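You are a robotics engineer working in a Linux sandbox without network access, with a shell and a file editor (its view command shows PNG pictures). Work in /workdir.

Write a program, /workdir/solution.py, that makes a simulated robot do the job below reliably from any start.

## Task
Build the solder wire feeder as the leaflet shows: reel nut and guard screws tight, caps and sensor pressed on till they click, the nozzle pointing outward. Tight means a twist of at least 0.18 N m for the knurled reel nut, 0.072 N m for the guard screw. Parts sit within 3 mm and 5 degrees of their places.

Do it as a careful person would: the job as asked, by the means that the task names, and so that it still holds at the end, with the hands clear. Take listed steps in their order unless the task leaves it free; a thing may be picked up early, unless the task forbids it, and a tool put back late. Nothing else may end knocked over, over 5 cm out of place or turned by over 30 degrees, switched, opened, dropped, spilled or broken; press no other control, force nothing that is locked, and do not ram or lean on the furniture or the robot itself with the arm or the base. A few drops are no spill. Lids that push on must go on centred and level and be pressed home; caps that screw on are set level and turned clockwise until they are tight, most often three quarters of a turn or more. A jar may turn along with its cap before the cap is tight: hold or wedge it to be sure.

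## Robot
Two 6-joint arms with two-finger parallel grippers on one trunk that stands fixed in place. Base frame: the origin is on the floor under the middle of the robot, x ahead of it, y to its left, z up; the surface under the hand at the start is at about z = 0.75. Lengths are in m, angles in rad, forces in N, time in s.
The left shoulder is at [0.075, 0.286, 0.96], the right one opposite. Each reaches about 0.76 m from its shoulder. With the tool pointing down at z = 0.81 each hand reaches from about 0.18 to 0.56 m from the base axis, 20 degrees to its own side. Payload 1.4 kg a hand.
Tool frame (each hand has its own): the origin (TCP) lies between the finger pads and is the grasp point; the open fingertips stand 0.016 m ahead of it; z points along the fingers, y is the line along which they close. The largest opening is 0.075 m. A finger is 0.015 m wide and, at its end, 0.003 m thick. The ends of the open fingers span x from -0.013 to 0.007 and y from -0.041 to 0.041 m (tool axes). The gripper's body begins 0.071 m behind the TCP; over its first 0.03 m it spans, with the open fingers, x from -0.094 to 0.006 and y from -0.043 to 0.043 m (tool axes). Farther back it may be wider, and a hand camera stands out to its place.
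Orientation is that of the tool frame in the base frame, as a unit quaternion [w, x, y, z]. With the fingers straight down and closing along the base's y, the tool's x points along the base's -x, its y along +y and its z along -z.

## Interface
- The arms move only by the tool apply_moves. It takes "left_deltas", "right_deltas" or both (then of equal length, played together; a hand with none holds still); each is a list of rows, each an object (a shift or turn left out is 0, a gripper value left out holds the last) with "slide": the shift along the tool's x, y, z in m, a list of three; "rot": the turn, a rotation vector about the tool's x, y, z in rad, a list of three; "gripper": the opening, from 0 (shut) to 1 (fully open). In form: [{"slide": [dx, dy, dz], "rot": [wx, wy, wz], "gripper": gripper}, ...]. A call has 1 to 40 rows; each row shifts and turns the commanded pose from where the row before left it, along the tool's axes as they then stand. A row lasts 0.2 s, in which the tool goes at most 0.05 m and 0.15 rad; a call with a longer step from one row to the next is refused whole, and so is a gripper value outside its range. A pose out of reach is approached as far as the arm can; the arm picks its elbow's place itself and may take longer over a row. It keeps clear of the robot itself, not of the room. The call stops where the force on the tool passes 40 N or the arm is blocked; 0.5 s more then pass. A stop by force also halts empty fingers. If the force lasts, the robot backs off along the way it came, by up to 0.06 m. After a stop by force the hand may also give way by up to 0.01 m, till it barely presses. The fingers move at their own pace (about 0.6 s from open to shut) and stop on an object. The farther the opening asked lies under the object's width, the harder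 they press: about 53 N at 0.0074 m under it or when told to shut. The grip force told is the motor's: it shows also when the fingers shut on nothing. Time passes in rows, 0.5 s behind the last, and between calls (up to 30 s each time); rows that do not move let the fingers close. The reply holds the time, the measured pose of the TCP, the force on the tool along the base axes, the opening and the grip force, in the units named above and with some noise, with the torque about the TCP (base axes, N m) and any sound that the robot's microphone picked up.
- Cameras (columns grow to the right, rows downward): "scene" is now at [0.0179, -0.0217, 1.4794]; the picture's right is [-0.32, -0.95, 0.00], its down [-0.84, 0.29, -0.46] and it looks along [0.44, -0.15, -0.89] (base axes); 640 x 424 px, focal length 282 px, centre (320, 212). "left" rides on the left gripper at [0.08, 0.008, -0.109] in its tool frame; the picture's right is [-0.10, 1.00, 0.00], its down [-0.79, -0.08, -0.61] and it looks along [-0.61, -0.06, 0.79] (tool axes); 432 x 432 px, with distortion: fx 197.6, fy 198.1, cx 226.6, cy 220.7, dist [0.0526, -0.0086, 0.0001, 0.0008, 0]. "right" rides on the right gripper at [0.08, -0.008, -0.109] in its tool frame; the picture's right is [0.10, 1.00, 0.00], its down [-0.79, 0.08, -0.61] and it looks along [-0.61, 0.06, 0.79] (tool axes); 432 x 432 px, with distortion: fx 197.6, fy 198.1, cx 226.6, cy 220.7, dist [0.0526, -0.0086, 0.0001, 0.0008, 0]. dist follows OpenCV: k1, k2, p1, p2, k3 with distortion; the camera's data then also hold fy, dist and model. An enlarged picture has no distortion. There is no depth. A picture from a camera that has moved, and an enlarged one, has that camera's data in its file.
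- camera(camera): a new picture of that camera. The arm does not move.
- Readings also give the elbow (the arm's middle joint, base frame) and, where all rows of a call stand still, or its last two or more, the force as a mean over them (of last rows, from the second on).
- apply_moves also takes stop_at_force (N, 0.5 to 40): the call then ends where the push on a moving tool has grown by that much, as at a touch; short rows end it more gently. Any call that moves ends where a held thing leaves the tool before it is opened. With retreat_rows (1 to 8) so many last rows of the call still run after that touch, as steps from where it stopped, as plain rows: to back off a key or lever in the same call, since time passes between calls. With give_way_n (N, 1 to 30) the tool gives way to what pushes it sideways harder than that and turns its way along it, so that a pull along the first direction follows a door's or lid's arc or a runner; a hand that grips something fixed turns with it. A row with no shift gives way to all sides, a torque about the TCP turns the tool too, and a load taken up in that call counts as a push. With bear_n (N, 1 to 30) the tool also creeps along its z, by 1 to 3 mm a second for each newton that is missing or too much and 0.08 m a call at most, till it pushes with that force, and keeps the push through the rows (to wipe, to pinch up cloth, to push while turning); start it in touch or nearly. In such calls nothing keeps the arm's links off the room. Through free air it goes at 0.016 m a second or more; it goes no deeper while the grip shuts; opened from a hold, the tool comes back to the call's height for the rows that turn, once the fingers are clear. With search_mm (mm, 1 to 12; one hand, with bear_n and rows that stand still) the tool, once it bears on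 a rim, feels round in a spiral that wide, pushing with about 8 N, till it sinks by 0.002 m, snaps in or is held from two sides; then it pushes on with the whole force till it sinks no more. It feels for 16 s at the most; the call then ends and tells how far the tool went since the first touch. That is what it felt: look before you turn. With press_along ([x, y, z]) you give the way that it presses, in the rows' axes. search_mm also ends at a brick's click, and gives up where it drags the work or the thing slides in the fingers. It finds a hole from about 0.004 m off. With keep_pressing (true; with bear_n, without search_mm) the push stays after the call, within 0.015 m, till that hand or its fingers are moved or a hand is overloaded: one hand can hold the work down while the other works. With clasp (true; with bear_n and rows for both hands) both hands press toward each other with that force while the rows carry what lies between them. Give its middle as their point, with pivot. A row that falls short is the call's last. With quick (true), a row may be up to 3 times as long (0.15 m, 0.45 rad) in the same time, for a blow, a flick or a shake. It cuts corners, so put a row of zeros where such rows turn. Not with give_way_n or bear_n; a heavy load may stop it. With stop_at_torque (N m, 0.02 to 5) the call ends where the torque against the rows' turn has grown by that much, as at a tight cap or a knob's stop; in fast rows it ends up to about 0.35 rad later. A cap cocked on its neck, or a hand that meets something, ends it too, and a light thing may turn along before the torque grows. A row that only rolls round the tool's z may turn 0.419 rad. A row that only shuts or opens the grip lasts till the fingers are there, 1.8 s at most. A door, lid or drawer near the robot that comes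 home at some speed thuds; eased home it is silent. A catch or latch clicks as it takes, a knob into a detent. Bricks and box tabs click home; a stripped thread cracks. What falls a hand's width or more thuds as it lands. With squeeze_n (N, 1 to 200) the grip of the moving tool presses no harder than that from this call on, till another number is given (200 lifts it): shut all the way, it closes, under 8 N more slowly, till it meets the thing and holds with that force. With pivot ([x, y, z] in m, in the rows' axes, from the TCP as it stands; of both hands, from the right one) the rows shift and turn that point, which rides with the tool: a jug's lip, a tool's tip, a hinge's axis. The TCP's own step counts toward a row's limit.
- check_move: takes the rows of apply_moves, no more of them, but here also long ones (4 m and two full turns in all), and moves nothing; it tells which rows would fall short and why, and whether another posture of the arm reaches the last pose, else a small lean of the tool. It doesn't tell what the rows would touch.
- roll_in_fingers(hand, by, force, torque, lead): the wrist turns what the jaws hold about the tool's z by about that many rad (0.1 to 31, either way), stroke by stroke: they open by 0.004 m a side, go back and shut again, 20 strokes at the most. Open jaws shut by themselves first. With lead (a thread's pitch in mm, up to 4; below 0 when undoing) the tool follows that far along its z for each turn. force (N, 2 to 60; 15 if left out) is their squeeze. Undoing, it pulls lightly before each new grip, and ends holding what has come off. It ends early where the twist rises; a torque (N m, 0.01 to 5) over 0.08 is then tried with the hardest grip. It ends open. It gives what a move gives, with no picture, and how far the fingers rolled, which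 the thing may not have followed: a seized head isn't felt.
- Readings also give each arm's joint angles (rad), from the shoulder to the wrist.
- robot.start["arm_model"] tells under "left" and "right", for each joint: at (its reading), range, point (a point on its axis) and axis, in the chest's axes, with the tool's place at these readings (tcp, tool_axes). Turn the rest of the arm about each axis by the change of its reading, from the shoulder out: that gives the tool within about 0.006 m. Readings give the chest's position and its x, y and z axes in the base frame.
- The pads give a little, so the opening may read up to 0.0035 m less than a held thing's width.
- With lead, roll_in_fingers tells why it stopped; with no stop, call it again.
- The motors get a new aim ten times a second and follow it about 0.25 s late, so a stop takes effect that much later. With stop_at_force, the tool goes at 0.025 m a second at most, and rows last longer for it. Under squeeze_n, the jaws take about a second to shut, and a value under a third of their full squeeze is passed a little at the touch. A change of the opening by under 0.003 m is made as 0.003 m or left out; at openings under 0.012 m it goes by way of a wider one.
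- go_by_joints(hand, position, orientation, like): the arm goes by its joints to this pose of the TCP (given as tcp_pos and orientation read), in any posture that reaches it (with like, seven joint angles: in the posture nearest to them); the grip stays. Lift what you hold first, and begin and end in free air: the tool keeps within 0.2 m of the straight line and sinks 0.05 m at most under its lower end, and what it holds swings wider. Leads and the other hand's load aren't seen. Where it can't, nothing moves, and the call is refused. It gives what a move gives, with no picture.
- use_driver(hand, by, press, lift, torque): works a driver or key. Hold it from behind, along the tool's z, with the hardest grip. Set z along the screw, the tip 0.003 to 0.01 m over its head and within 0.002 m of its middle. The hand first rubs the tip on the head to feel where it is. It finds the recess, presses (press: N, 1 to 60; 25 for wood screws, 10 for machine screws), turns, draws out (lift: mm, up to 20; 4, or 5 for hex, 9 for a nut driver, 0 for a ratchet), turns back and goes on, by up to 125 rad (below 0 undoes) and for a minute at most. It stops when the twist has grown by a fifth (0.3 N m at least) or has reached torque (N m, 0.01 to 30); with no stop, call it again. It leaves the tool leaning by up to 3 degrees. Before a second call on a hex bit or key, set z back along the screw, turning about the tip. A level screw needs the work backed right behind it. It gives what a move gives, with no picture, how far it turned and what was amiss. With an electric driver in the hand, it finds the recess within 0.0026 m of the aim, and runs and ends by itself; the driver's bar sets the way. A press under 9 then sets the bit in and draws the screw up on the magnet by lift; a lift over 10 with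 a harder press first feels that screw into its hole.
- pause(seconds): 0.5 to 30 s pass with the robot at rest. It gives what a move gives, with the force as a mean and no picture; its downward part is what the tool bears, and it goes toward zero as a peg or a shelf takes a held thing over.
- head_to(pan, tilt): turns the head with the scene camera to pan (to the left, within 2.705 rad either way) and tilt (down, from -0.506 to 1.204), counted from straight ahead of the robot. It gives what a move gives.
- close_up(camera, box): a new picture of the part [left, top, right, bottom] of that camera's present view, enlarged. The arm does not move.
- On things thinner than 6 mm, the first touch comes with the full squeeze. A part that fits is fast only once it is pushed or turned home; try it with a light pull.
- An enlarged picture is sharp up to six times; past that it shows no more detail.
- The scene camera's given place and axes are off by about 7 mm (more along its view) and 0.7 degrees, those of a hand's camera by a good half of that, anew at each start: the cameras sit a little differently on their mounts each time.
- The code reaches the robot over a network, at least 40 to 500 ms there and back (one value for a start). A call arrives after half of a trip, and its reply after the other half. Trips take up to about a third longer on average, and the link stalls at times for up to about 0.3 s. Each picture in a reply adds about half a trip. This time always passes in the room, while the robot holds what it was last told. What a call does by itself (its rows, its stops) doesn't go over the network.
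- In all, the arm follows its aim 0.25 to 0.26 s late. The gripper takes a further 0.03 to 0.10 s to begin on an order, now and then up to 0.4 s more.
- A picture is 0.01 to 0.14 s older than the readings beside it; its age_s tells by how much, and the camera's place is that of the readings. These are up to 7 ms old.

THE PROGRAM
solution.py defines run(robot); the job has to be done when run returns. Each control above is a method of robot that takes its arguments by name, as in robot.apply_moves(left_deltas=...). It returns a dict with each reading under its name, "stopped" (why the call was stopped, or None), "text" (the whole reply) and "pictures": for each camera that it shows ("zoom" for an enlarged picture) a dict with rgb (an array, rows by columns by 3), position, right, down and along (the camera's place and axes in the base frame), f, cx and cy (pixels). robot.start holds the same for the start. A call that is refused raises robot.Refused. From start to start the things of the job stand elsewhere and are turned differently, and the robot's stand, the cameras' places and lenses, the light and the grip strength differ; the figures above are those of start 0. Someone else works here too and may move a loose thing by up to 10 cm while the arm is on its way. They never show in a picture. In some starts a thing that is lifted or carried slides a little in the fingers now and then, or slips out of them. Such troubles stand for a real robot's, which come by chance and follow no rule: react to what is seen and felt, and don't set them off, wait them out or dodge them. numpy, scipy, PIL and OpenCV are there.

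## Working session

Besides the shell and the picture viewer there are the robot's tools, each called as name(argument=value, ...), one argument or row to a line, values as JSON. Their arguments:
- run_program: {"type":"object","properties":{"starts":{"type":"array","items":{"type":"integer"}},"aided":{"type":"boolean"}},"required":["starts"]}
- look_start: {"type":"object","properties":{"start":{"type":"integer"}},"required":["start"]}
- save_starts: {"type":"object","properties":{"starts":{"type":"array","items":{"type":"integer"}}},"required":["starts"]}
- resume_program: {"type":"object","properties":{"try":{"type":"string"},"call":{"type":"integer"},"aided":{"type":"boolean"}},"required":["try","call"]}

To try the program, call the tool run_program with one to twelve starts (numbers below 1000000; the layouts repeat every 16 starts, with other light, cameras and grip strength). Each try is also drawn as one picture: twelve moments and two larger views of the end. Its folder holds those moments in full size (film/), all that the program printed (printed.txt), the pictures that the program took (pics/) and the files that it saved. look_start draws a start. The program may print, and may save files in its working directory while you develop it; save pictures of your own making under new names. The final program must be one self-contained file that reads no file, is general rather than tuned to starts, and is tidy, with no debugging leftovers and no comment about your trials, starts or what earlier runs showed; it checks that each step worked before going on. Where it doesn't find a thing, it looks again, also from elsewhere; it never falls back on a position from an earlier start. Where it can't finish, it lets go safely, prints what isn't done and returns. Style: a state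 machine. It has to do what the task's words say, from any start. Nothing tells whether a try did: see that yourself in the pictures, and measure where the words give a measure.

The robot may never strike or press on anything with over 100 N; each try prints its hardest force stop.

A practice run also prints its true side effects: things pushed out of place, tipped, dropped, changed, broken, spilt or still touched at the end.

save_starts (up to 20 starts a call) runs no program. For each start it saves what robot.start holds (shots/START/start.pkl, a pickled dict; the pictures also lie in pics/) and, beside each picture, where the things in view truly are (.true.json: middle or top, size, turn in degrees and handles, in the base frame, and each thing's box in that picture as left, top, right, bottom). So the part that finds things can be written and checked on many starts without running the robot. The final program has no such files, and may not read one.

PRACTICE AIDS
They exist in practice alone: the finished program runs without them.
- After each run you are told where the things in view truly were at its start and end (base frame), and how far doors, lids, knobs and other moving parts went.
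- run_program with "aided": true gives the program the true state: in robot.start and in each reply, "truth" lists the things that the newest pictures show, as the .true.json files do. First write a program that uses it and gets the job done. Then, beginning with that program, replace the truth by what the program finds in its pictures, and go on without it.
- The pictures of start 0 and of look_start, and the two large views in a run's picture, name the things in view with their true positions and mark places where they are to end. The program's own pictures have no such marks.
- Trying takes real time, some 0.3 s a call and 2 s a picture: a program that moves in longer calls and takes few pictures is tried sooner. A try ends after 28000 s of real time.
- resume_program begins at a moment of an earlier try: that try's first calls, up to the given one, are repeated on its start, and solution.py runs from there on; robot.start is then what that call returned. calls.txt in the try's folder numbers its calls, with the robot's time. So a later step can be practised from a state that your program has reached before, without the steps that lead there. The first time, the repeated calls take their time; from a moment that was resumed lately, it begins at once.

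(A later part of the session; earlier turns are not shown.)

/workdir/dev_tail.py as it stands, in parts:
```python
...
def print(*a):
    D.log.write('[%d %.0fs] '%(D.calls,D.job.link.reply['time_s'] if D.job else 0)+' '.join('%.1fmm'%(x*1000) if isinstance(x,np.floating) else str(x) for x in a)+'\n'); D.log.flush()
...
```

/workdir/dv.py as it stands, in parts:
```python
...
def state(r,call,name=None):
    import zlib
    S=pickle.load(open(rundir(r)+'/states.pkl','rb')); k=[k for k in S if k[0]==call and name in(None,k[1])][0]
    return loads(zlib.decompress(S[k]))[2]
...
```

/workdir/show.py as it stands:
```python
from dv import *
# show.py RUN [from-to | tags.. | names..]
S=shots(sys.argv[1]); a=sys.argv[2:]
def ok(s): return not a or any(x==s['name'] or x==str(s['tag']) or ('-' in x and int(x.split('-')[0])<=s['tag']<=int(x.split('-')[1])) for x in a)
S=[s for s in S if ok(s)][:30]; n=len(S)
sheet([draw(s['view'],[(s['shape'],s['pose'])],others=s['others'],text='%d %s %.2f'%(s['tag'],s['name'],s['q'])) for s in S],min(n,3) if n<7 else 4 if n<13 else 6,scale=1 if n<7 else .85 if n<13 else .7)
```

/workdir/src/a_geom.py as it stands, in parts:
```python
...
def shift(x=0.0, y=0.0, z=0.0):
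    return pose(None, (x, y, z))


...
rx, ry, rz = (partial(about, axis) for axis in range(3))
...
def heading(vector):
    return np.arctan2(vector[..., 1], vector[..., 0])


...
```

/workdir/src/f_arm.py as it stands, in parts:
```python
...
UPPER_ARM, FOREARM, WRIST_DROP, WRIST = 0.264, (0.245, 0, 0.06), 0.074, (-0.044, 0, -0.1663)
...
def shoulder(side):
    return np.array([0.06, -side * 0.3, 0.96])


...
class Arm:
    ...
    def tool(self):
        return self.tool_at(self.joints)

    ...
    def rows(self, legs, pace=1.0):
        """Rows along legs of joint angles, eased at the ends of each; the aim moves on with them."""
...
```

```bash
cd /workdir && cut -c1-230 runs/018_start13/log.txt | sed 's/; the commanded pose is now the measured one//g' | awk '!/  back/ || NR%4==0'
```

```text
[256 455s] FASTEN 
[256 455s] range 245 right
[258 460s]    chassis right 0.98 1032 [-0.3  0.9 -0.3] [-0.1 -0.2  0.1]
[259 460s]    before 0.90 [ 1.3  0.3 -0.5] [-0.1  0.2  0. ]
[260 468s]    settle 1 True [ 0.7 -0.3  0.2] [ 0.1  0.4 -0.3]
[260 468s] above a100 [ 0.7 -0.3  6.2] w17.7 F [-0.2  1.  -0.8] T [-1.  0. -6.]
[261 469s] cmd 4.5 a100 [-0.6 -0.3  4.6] w17.7 F [1.8 0.7 0. ] T [ 1.  4. -5.]
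[262 470s] cmd 3.0 a100 [-0.5 -0.1  3.5] w17.7 F [0.6 0.1 0.8] T [ 1.  3. -3.]
[263 471s] cmd 1.5 a100 [-0.6 -0.2  2.8] w17.7 F [-0.1  0.2  0.6] T [-1.  5. -5.]
[264 472s] cmd 0.0 a100 [-0.7 -0.5  2.2] w17.7 F [0.  0.1 5.3] T [ 6.  5. -4.]
[265 473s] cmd -1.5 a100 [-0.5 -1.   1.9] w17.5 F [0.  1.7 8. ] T [ 6.  4. -5.]
[266 474s] cmd -3.0 a100 [-0.4 -1.   1.5] w17.5 F [-2.1  0.2 12.1] T [11.  7.  0.]
[267 475s] cmd -4.5 a100 [-0.4 -1.3  1.3] w17.5 F [-2.1  2.2 15.5] T [10.  1. -2.]
[268 476s] cmd -6.0 a100 [-0.7 -1.6  0.8] w17.5 F [-4.6  2.8 22. ] T [15.  4.  0.]
[271 479s]    settle 3 True [ 0.7 -0.1  0.3] [-0.3 -0.1  0.1]
[271 479s] above a100 [ 0.7 -0.1  5.3] w17.7 F [-1.7 -0.3  0.1] T [ 0. -7. -3.]
[272 482s] bear 4 a100 [ 0.5 -0.3  2. ] w17.5 F [-0.6  0.7  5.2] T [0. 0. 2.]
[274 484s]    settle 2 True [-0.4 -0.1 -0.3] [ 0.1 -0.3  0.2]
[274 484s] above a100 [-0.4 -0.1  4.7] w17.7 F [ 1.7  0.9 -0.6] T [ 4.  4. -3.]
[275 487s] bear 8 a100 [ 0.  -1.   1.8] w17.7 F [-0.9  0.2  9.4] T [6. 5. 1.]
[278 490s]    settle 3 True [ 0.   0.1 -1.5] [ 0.4  0.1 -0. ]
[279 492s] down a100 [-0.2 -0.3  1.1] w17.7 F [-3.7  1.4 15.6] T [10. -6.  4.]
[280 499s] 0 True a-99 [-1.5  1.9  1. ] w8.1 F [ 0.4 -2.2 15.6] T [-14.   2.   7.]
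[281 505s]   back a100 [3.8 0.8 1.2] w18.1 F [-2.5  1.7 14.6] T [ 7. 12. -7.]
[282 512s] 1 True a-99 [-1.5  3.   0.8] w8.3 F [ 0.2 -1.7 14.9] T [-14.  -2.   6.]
[284 525s] 2 True a-99 [-1.5  1.9  1. ] w7.9 F [ 0.7 -1.8 15.1] T [-6.  2. 10.]
[285 531s]   back a99 [3.5 0.8 1.2] w18.0 F [-0.9  3.9 17.1] T [  7.  16. -11.]
[286 538s] 3 True a-99 [-1.6  2.3  1. ] w7.9 F [ 0.3 -2.9 14.4] T [-7. -6.  7.]
[288 551s] 4 True a-99 [-1.6  4.6  1. ] w8.1 F [ 0.1 -1.5 17.4] T [-12.  -1.   8.]
[289 557s]   back a99 [ -4.7 -15.2   0.9] w17.8 F [ 1.2 -3.1  9.5] T [ 8.  4. -9.]
[290 564s] 5 True a-99 [-13.4  -1.   -1.1] w0.0 F [-0.5 -3.1 13.5] T [ 0. -1.  2.]
[292 577s] 6 True a-98 [-21.1 -10.5  -6. ] w0.0 F [-1.7 -2.2  5.1] T [-14.   3.   2.]
[294 588s]   back a99 [-13.6 -25.    0.3] w17.5 F [-0.8 -7.3  0.4] T [-9. -5. -4.]
[295 595s] 7 True a-98 [-24.3   2.2  -3.7] w0.0 F [-0.4  1.3  1. ] T [ 2. 10.  4.]
[298 613s] 8 True a-98 [-23.7   1.7  -2.4] w0.0 F [-1.   0.6  2.5] T [-2. 12.  6.]
[300 624s]   back a99 [-19.7 -21.9  -1.7] w17.5 F [-1.5 -5.   1.7] T [-12.  -5.   0.]
[301 624s]    k8 0.89 [1.6 2.6 4.4] [-0.1  0.   0. ]
[302 632s] 9 True a-98 [-23.5   0.9  -3.7] w0.0 F [-1.6  1.6  1.9] T [-7.  9.  5.]
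[305 643s]    k9 0.94 [1.8 2.5 3.9] [-0.2 -0.   0. ]
[306 650s] 10 True a-98 [-23.2   1.2  -2.9] w0.0 F [-4.   0.6  1.2] T [-5.  0.  4.]
[309 662s]    k10 0.94 [2.  2.6 4. ] [-0.2  0.   0. ]
[312 670s]    settle 3 False [-16.9  -7.4   2. ] [-2.  4.  0.]
[314 673s] shut a-1 [-17.2 -12.7   0.1] w0.0 F [-7.6 -5.8  3.5] T [-19.  12.  -2.]
[315 681s] torque 0.06 True a-57 [32.1 12.9 -4.6] w0.0 F [ 3.2  1.5 -1. ] T [-2.  2.  1.]
[316 682s]   open a-57 [30.8 14.  -4.9] w18.0 F [2.7 0.3 0.3] T [-2.  3.  3.]
[317 682s]    T0.06 0.95 [ 4.1 -0.2  2.7] [0.5 0.3 0. ]
[320 688s]    settle 3 False [16.4  6.7 -1.8] [ 1.3 -4.   0.2]
[322 691s] shut a-0 [16.9  3.9 -4.6] w0.0 F [3.5 1.2 2. ] T [ 3. -7.  0.]
[323 698s] torque 0.1 True a-58 [15.3  0.5 -3.6] w0.0 F [5.5 1.8 1.2] T [  1. -10.   0.]
[324 699s]   open a-59 [21.   6.3 -2.8] w17.5 F [7.  2.4 0.9] T [-1. -1.  3.]
[325 699s]    T0.10 0.95 [ 1.4 -2.9  1.8] [0.4 0.4 0. ]
[328 706s]    settle 3 False [14.7  3.2 -1.3] [ 0.9 -3.7  0.3]
[330 709s] shut a0 [ 5.8  3.4 -5. ] w0.0 F [9.5 2.3 0.7] T [  9. -17.   0.]
[331 715s] torque 0.1 True a-57 [-38.1  -9.9   2.9] w0.0 F [ 2.8  1.  -1.1] T [3. 3. 3.]
[332 716s]   open a-57 [-40.1 -11.8   3.8] w18.0 F [-0.7 -0.4 -0.1] T [1. 4. 3.]
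[333 716s]    T0.10 0.94 [-2.8 -2.3 -3.6] [ 0.  -0.1  0. ]
[336 723s]    settle 3 False [-6.8 -2.4  0.3] [-0.2  1.7  0.2]
[338 730s] shut a0 [-7.1 -1.3  1.1] w11.7 F [ 1.9  0.8 12.5] T [-13.   0.   7.]
[339 734s]    apply_moves {'stop_at_torque': 0.16} -> stopped in row 16 (right hand): the torque grew by the amount asked stopped in row 16 (right hand): the torque grew by the amount as
[339 734s] torque 0.16 False a-27 [-8.8 -1.7  1.9] w11.8 F [-2.4 -0.4  1.7] T [-24.   2.  11.]
[340 735s]   open a-27 [-8.4 -1.5  1.7] w17.8 F [-2.1 -0.4  0.5] T [-2.  0.  1.]
[341 735s]    T0.16 0.91 [-3.5 -0.1 -1.5] [ 0.   0.1 -0. ]
[344 740s]    settle 3 True [-0.7  0.2  0.2] [-0.3 -0.   0.1]
[346 747s] shut a-0 [-0.8  0.4  0.8] w11.8 F [-0.2  0.7 11.7] T [-6.  0.  0.]
[347 752s]    apply_moves {'stop_at_torque': 0.25} -> stopped in row 18 (right hand): the torque grew by the amount asked stopped in row 18 (right hand): the torque grew by the amount as
[347 752s] torque 0.25 False a-32 [-2.2 -2.7  1.7] w11.7 F [1.2 1.1 3.5] T [-17.  10.  10.]
[348 753s]   open a-32 [-2.6 -2.8  1.7] w17.7 F [-0.3 -0.4  0. ] T [-3.  2.  1.]
[349 753s]    T0.25 0.00 [-1.9 -0.5 -4.8] [-0. -0. -0.]
[350 756s]    settle 1 True [-0.3  0.3 -0.1] [ 0.1  0.1 -1.1]
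[352 763s] shut a-0 [-1.1  1.   0.8] w11.8 F [ 2.6  0.8 14.7] T [-2. 10. -6.]
[353 770s] torque 0.4 True a-56 [ 1.3 -8.6  0.5] w0.0 F [ 0.3 -4.8 13.9] T [-5. -3.  4.]
[354 773s]   open a-56 [ 2.  -9.8  2.2] w18.0 F [ 0.4 -0.1  1.3] T [ 3. -5.  3.]
[355 773s]    T0.40 0.00 [-2.8 -1.3 -5.6] [ 0. -0.  0.]
[358 778s]    after 0.00 [-3.5  3.4 -4.4] [-0. -0. -0.]
[358 778s] CHOOSE 
[358 778s] PICK guard screw [ 319.5 -368.   751.9] cost 4.0 right tilt 0>0 stage [301.4   7.7]
[360 784s]    lying guard screw 0.71 [-2.3 -0.4 -0.3] [-0.   0.1  8.7]
[361 787s]    settle 1 True [ 1.3 -0.7  1.6] [-0.   0.  -0.5]
[363 789s] touch 0.5mm
[364 789s]    lying guard screw 0.94 [-0.3  1.1 -0.1] [-0.1  0.1 -0.6]
[367 793s]    settle 2 True [-0.5 -0.2  0.2] [ 0.  -0.1  0. ]
[370 797s] STAGE 
[372 802s]    held guard screw 0.78 w15.1 [-1.5 -0.1  2.7] [  0.  -34.4  -0.2]
[374 806s] put [-3.  -1.4 15.1] [-2.   1.1 -0.5]
[376 809s] CHOOSE 
[376 809s] PICK guard screw [301.4   7.7 751.5] cost 1.2 right tilt 44>-35 mount
[378 815s]    lying guard screw 0.90 [-5.4  5.3  2.9] [  0.  -0. -20.]
[378 815s] CHOOSE 
[378 815s] PICK guard screw [298.6  12.1 754.5] cost 1.8 right tilt 35>-44 mount
[380 818s]    lying guard screw 0.83 [-0.6  1.2  0.5] [ 0.1 -0.1  0.9]
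[381 821s]    settle 1 True [ 0.3 -0.8 -1. ] [ 0.1  0.1 -0.3]
[383 824s] touch 3.5mm
[384 824s]    lying guard screw 0.81 [-2.1 -3.8 -0.4] [ 0.1 -0.1 -6.5]
[388 829s]    settle 3 True [ 0.   0.  -0.3] [0.1 0.  0.2]
[391 833s] HOVER 
[392 840s]    apply_moves {} -> None the right forearm leant on something, up to 13 N
[393 840s]    held guard screw 0.94 w7.6 [-10.1   0.1   0.9] [ -0.1 -17.2  -0.1]
[394 840s]    chassis right 0.74 404 [-9.6 -4.6 -0.8] [ 0.4  0.1 -3.1]
[394 840s] INSERT 
[398 848s]    settle 4 True [ 0.  -0.6 -1. ] [-0.2 -0.2 -0.1]
[399 849s]   at [-0.3  0.6 32.9] [ 0.7  0.1 -0.1]
[399 849s]   at [-0.3  0.6 32.9] [ 0.7  0.1 -0.1]
[399 849s]   at [-0.3  0.6 32.9] [ 0.7  0.1 -0.1]
[401 852s] CHECK 
[402 852s]    seated 0.84 [ 0.5  0.3 -2.1] [-0.2  0.  -0.1]
[402 852s] CHOOSE 
[402 852s] FASTEN 
[402 852s] range 205 right
[404 860s]    chassis right 0.77 785 [-5.7 -1.3 -0.9] [ 0.3 -0.7 -2.7]
[405 860s]    before 0.99 [0.3 0.2 1.1] [-0.   0.3  0. ]
[407 869s]    settle 2 True [ 0.5 -0.5  0.6] [ 0.2 -0.1  0. ]
[407 869s] above a98 [ 0.5 -0.5  6.6] w17.7 F [-2.3 -0.7 -0.5] T [-1.  2. -2.]
[408 870s] cmd 4.5 a98 [ 0.6 -0.1  6.3] w17.7 F [-0.3  0.3  0.6] T [ 3.  0. -1.]
[409 872s] cmd 3.0 a98 [-0.7 -0.2  4.3] w17.7 F [0.8 0.3 1. ] T [-3.  5. -2.]
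[410 873s] cmd 1.5 a98 [-0.9 -0.5  3.4] w17.7 F [-0.4  0.8  1.8] T [1. 4. 3.]
[411 874s] cmd 0.0 a98 [-0.3 -0.5  1.6] w17.7 F [0.7 0.  0.2] T [-3.  5.  2.]
[412 875s] cmd -1.5 a98 [-0.5 -0.4 -0.7] w17.7 F [-1.4  0.3  0.7] T [-2.  4. -4.]
[413 876s] cmd -3.0 a98 [-0.6 -0.4 -2. ] w17.7 F [-0.1  0.   0.4] T [-2.  4.  1.]
[414 877s] cmd -4.5 a98 [-0.3 -0.5 -3.4] w17.7 F [-0.4 -0.1  0.7] T [-5.  7. -2.]
[415 878s] cmd -6.0 a98 [-0.5 -0.5 -5. ] w17.7 F [-0.5  0.4  0.9] T [0. 2. 0.]
[417 880s]    settle 2 True [0.4 0.7 0.3] [ 0.2 -0.1  0.4]
[418 881s] down a98 [ 0.1  0.6 -1.6] w17.7 F [ 0.6 -0.1  1.2] T [-2.  3. -3.]
[420 893s] 0 True a-97 [-1.2 -1.9 -2.8] w7.9 F [-3.  -1.  -1.7] T [-1.  2.  2.]
[424 917s] 1 True a-97 [-0.8 -2.  -3.5] w7.8 F [-5.4 -2.5  2. ] T [ 3. -6.  4.]
[426 928s]   back a97 [ 1.6  1.4 -3.5] w17.8 F [-3.7 -0.1  0.4] T [ 1.  0. -2.]
[428 940s] 2 True a-97 [-1.2 -1.4 -3.3] w7.9 F [-3.4 -2.1 -2.9] T [-2.  2.  1.]
[432 963s] 3 True a-97 [-0.6 -1.6 -3.3] w7.8 F [-3.8 -2.1 -2.3] T [1. 0. 3.]
[434 975s]   back a97 [ 2.3  0.4 -3.8] w17.8 F [-2.8  0.3  0.1] T [ 1. -2. -2.]
[436 987s] 4 True a-97 [-0.3 -1.  -3.3] w7.8 F [-3.4 -1.7  1.8] T [-3.  1.  1.]
[440 1010s] 5 True a-97 [-0.4 -1.5 -3.5] w7.8 F [-5.2 -2.3  0.3] T [  2. -12.   5.]
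[442 1021s]   back a97 [ 2.2  1.  -3.4] w17.8 F [-2.5 -0.6  0.1] T [ 0.  2. -3.]
[444 1033s] 6 True a-97 [ 0.1 -1.2 -3.2] w7.9 F [-1.3 -0.9  0.4] T [ 2. -4.  3.]
[448 1056s] 7 True a-98 [ 0.1 -1.3 -3.5] w7.9 F [-3.1 -2.1  0.1] T [-2. -7.  4.]
[450 1067s]   back a97 [ 3.2  1.6 -4.2] w17.8 F [-4.  -0.1 -1.8] T [ 2. -4. -4.]
[452 1079s] 8 True a-97 [ 0.3 -1.1 -3.9] w7.9 F [-3.5 -1.6  0.3] T [-5. -3.  4.]
[455 1090s]    k8 0.98 [-2.2 -1.9  2.1] [-0.1 -0.   0. ]
[457 1102s] 9 True a-98 [ 0.4 -1.3 -4. ] w7.9 F [-5.3 -2.3  0.6] T [  3. -14.   5.]
[460 1114s]    k9 0.99 [-1.7 -2.5  1.8] [-0.2 -0.   0. ]
[462 1126s] 10 True a-98 [ 0.5 -1.1 -4. ] w7.9 F [-4.4 -0.7  1. ] T [-6. -5. -3.]
[464 1137s]   back a97 [ 3.3  1.8 -4.1] w17.8 F [-3.4 -0.1  0.1] T [ 2. -1. -4.]
[465 1137s]    k10 0.97 [-2.  -1.8  1.3] [-0.1 -0.1  0. ]
[468 1145s]    settle 3 True [ 0.8  0.1 -0.3] [-0.4 -0.  -0.2]
[470 1148s] shut a-0 [ 0.6 -0.9 -3.3] w7.6 F [1.  0.2 0.3] T [ 0. -6.  1.]
[471 1155s] torque 0.1 True a-57 [ 0.5  0.4 -3.4] w7.6 F [-3.1 -2.  -0.6] T [ 5. -3.  0.]
[472 1156s]   open a-57 [ 0.5  0.5 -3.1] w17.7 F [ 1.2  0.3 -1. ] T [6. 0. 3.]
[473 1156s]    T0.10 0.96 [ 1.5 -0.5  1.8] [ 0.1  0.4 -0. ]
[474 1160s]    settle 1 True [ 0.6  0.  -0.4] [-0.1  0.1 -0.7]
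[476 1163s] shut a-0 [ 1.4 -1.  -2.9] w7.6 F [-0.2 -0.4  1. ] T [-4.  7. -4.]
[477 1168s]    apply_moves {'stop_at_torque': 0.1} -> stopped in row 16 (right hand): the torque grew by the amount asked stopped in row 16 (right hand): the torque grew by the amount as
[477 1168s] torque 0.1 False a-31 [ 1.1  0.1 -2.5] w7.6 F [ 0.  -0.3 -0.5] T [-6.  6.  7.]
[478 1169s]   open a-31 [ 1.2  0.  -2.5] w17.7 F [-0.3 -0.1  0.8] T [1. 2. 2.]
[479 1169s]    T0.10 0.97 [ 2.1 -0.3  0.9] [0.  0.2 0. ]
[482 1173s]    after 0.94 [ 1.4 -1.5  1.3] [-0.   0.4 -0. ]
```

```bash
cd /workdir && export OMP_NUM_THREADS=1 && python show.py 018 301 309 341 358 364 372 393 394 404 405 473 482
```

```text
(no output)
```

View /workdir/tmp/a.png

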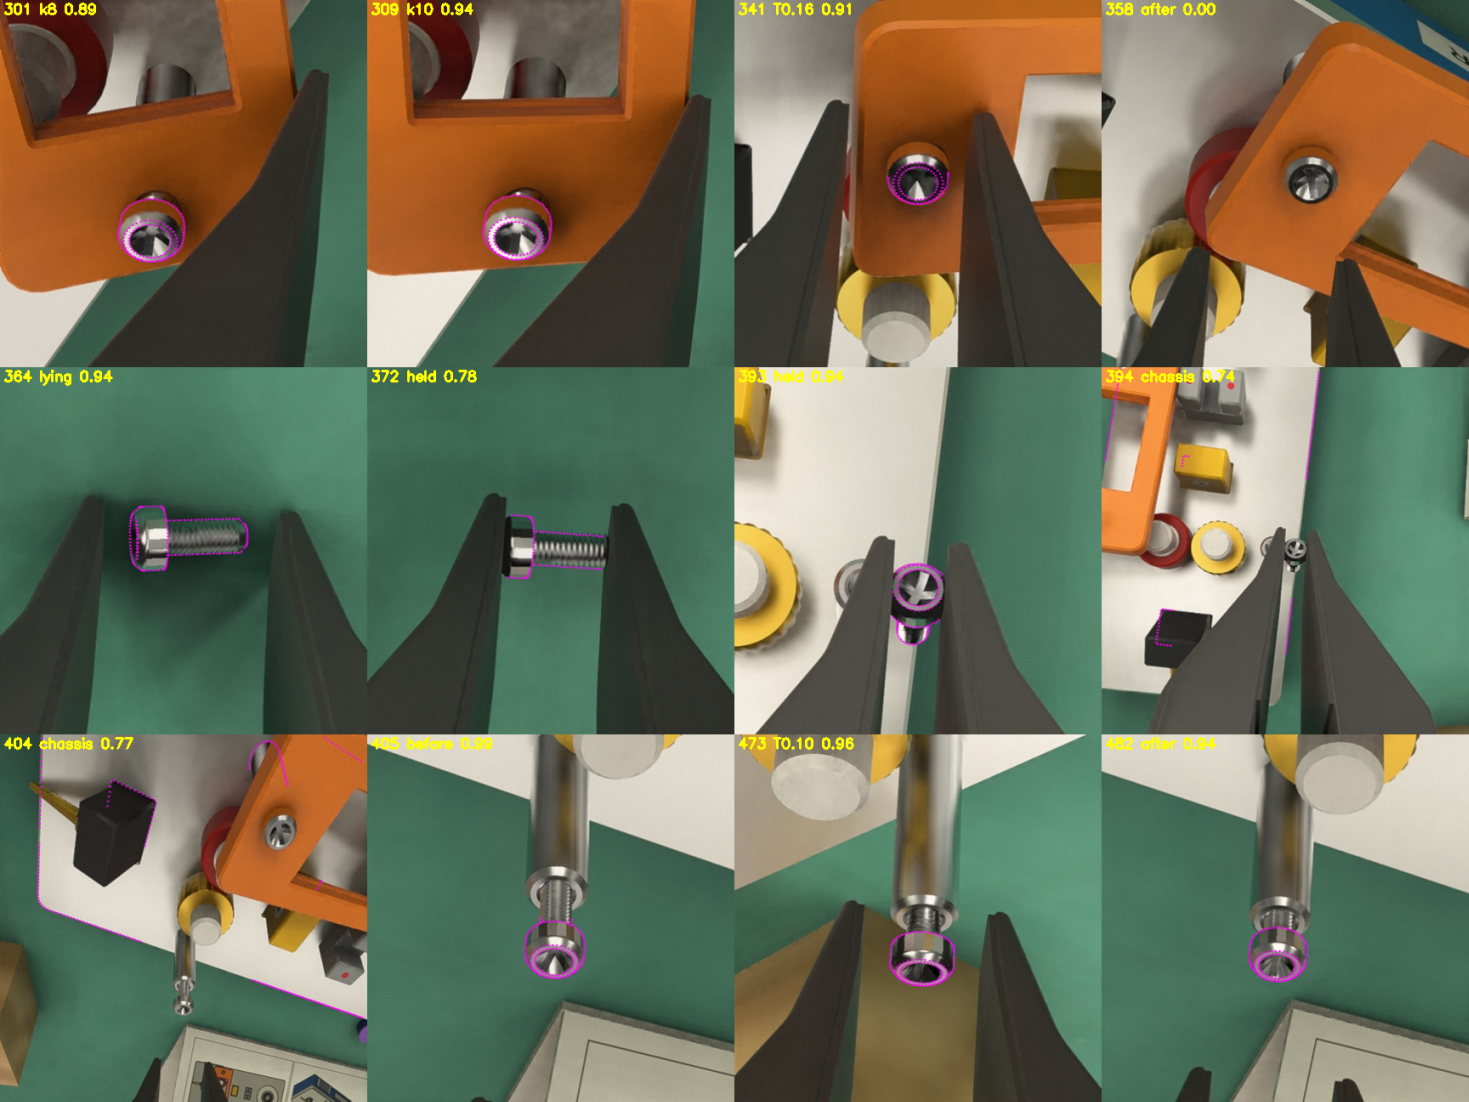

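View /workdir/runs/018_start13/film.png

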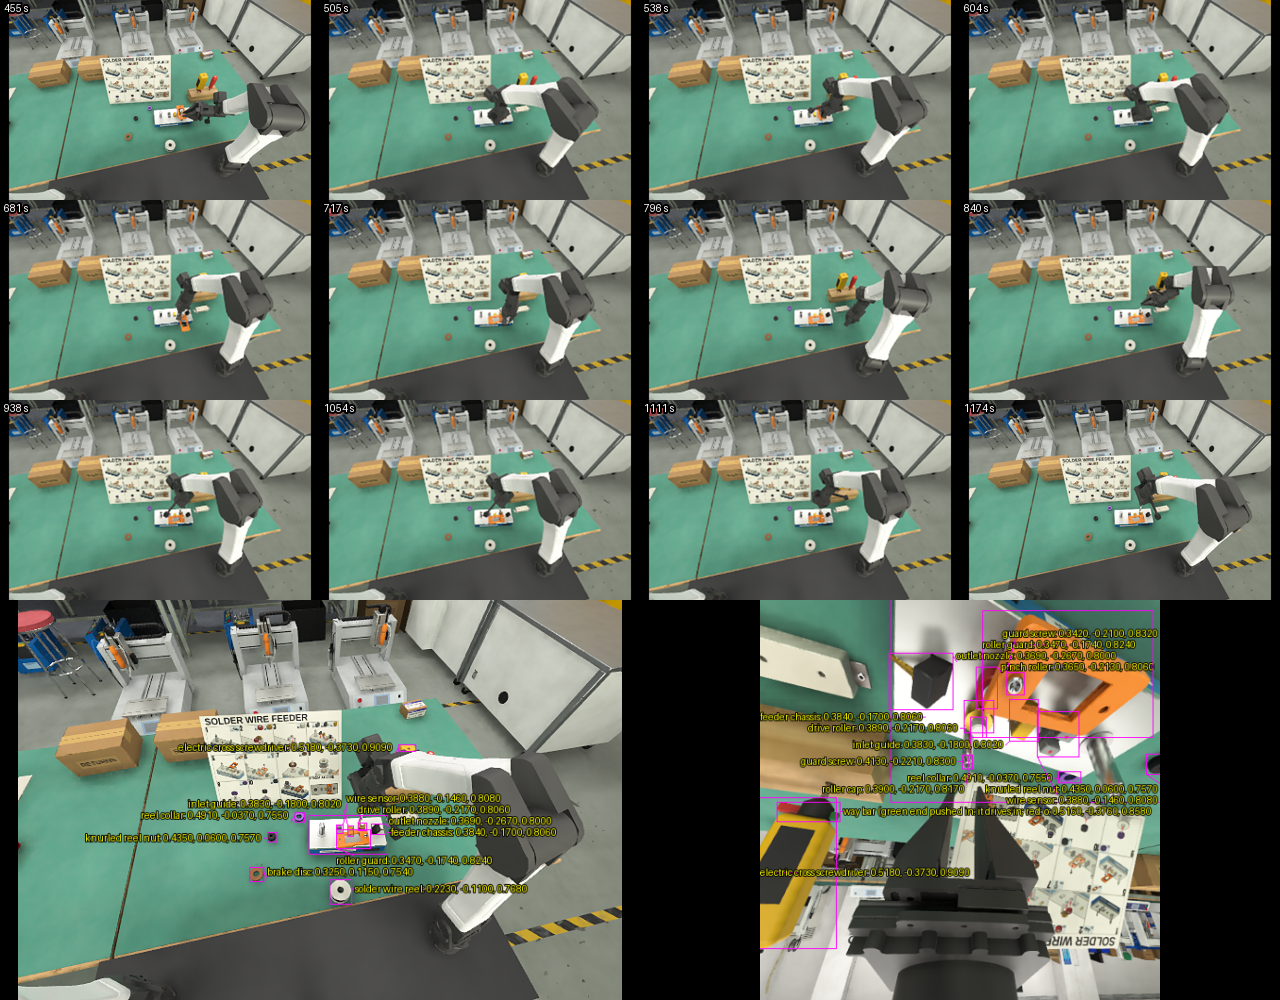

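```bash
cd /workdir
export OMP_NUM_THREADS=1; cat > t27.py <<'E'
from dv import *
j=state('018',394,'insert'); a=j.arms[0]; q=a.joints; print(degrees(q), a.tool[:3,3], j.link.reply['right_elbow'], j.stand[:3,3], degrees(heading(j.stand[:,0])))
side=1
F1=shift(*shoulder(side)) @ rz(side * q[0]) @ shift(0.02) @ ry(q[1]) @ shift(z=UPPER_ARM) @ ry(q[2] - pi / 2)
F2=F1@shift(*FOREARM)@ry(q[3]-pi/2); F3=F2@shift(z=-WRIST_DROP)
print(F1[:3,3],F2[:3,3],F3[:3,3])
E
python t27.py
```

```text
[-11.92  31.36 110.6   43.05  49.41  79.14] [ 0.42 -0.23  0.87] [0.213, -0.332, 1.1861] [ 0.51 -0.37  0.75] -0.1853716544694069
[ 0.21 -0.33  1.19] [ 0.41 -0.37  1.03] [ 0.4  -0.37  0.96]
```

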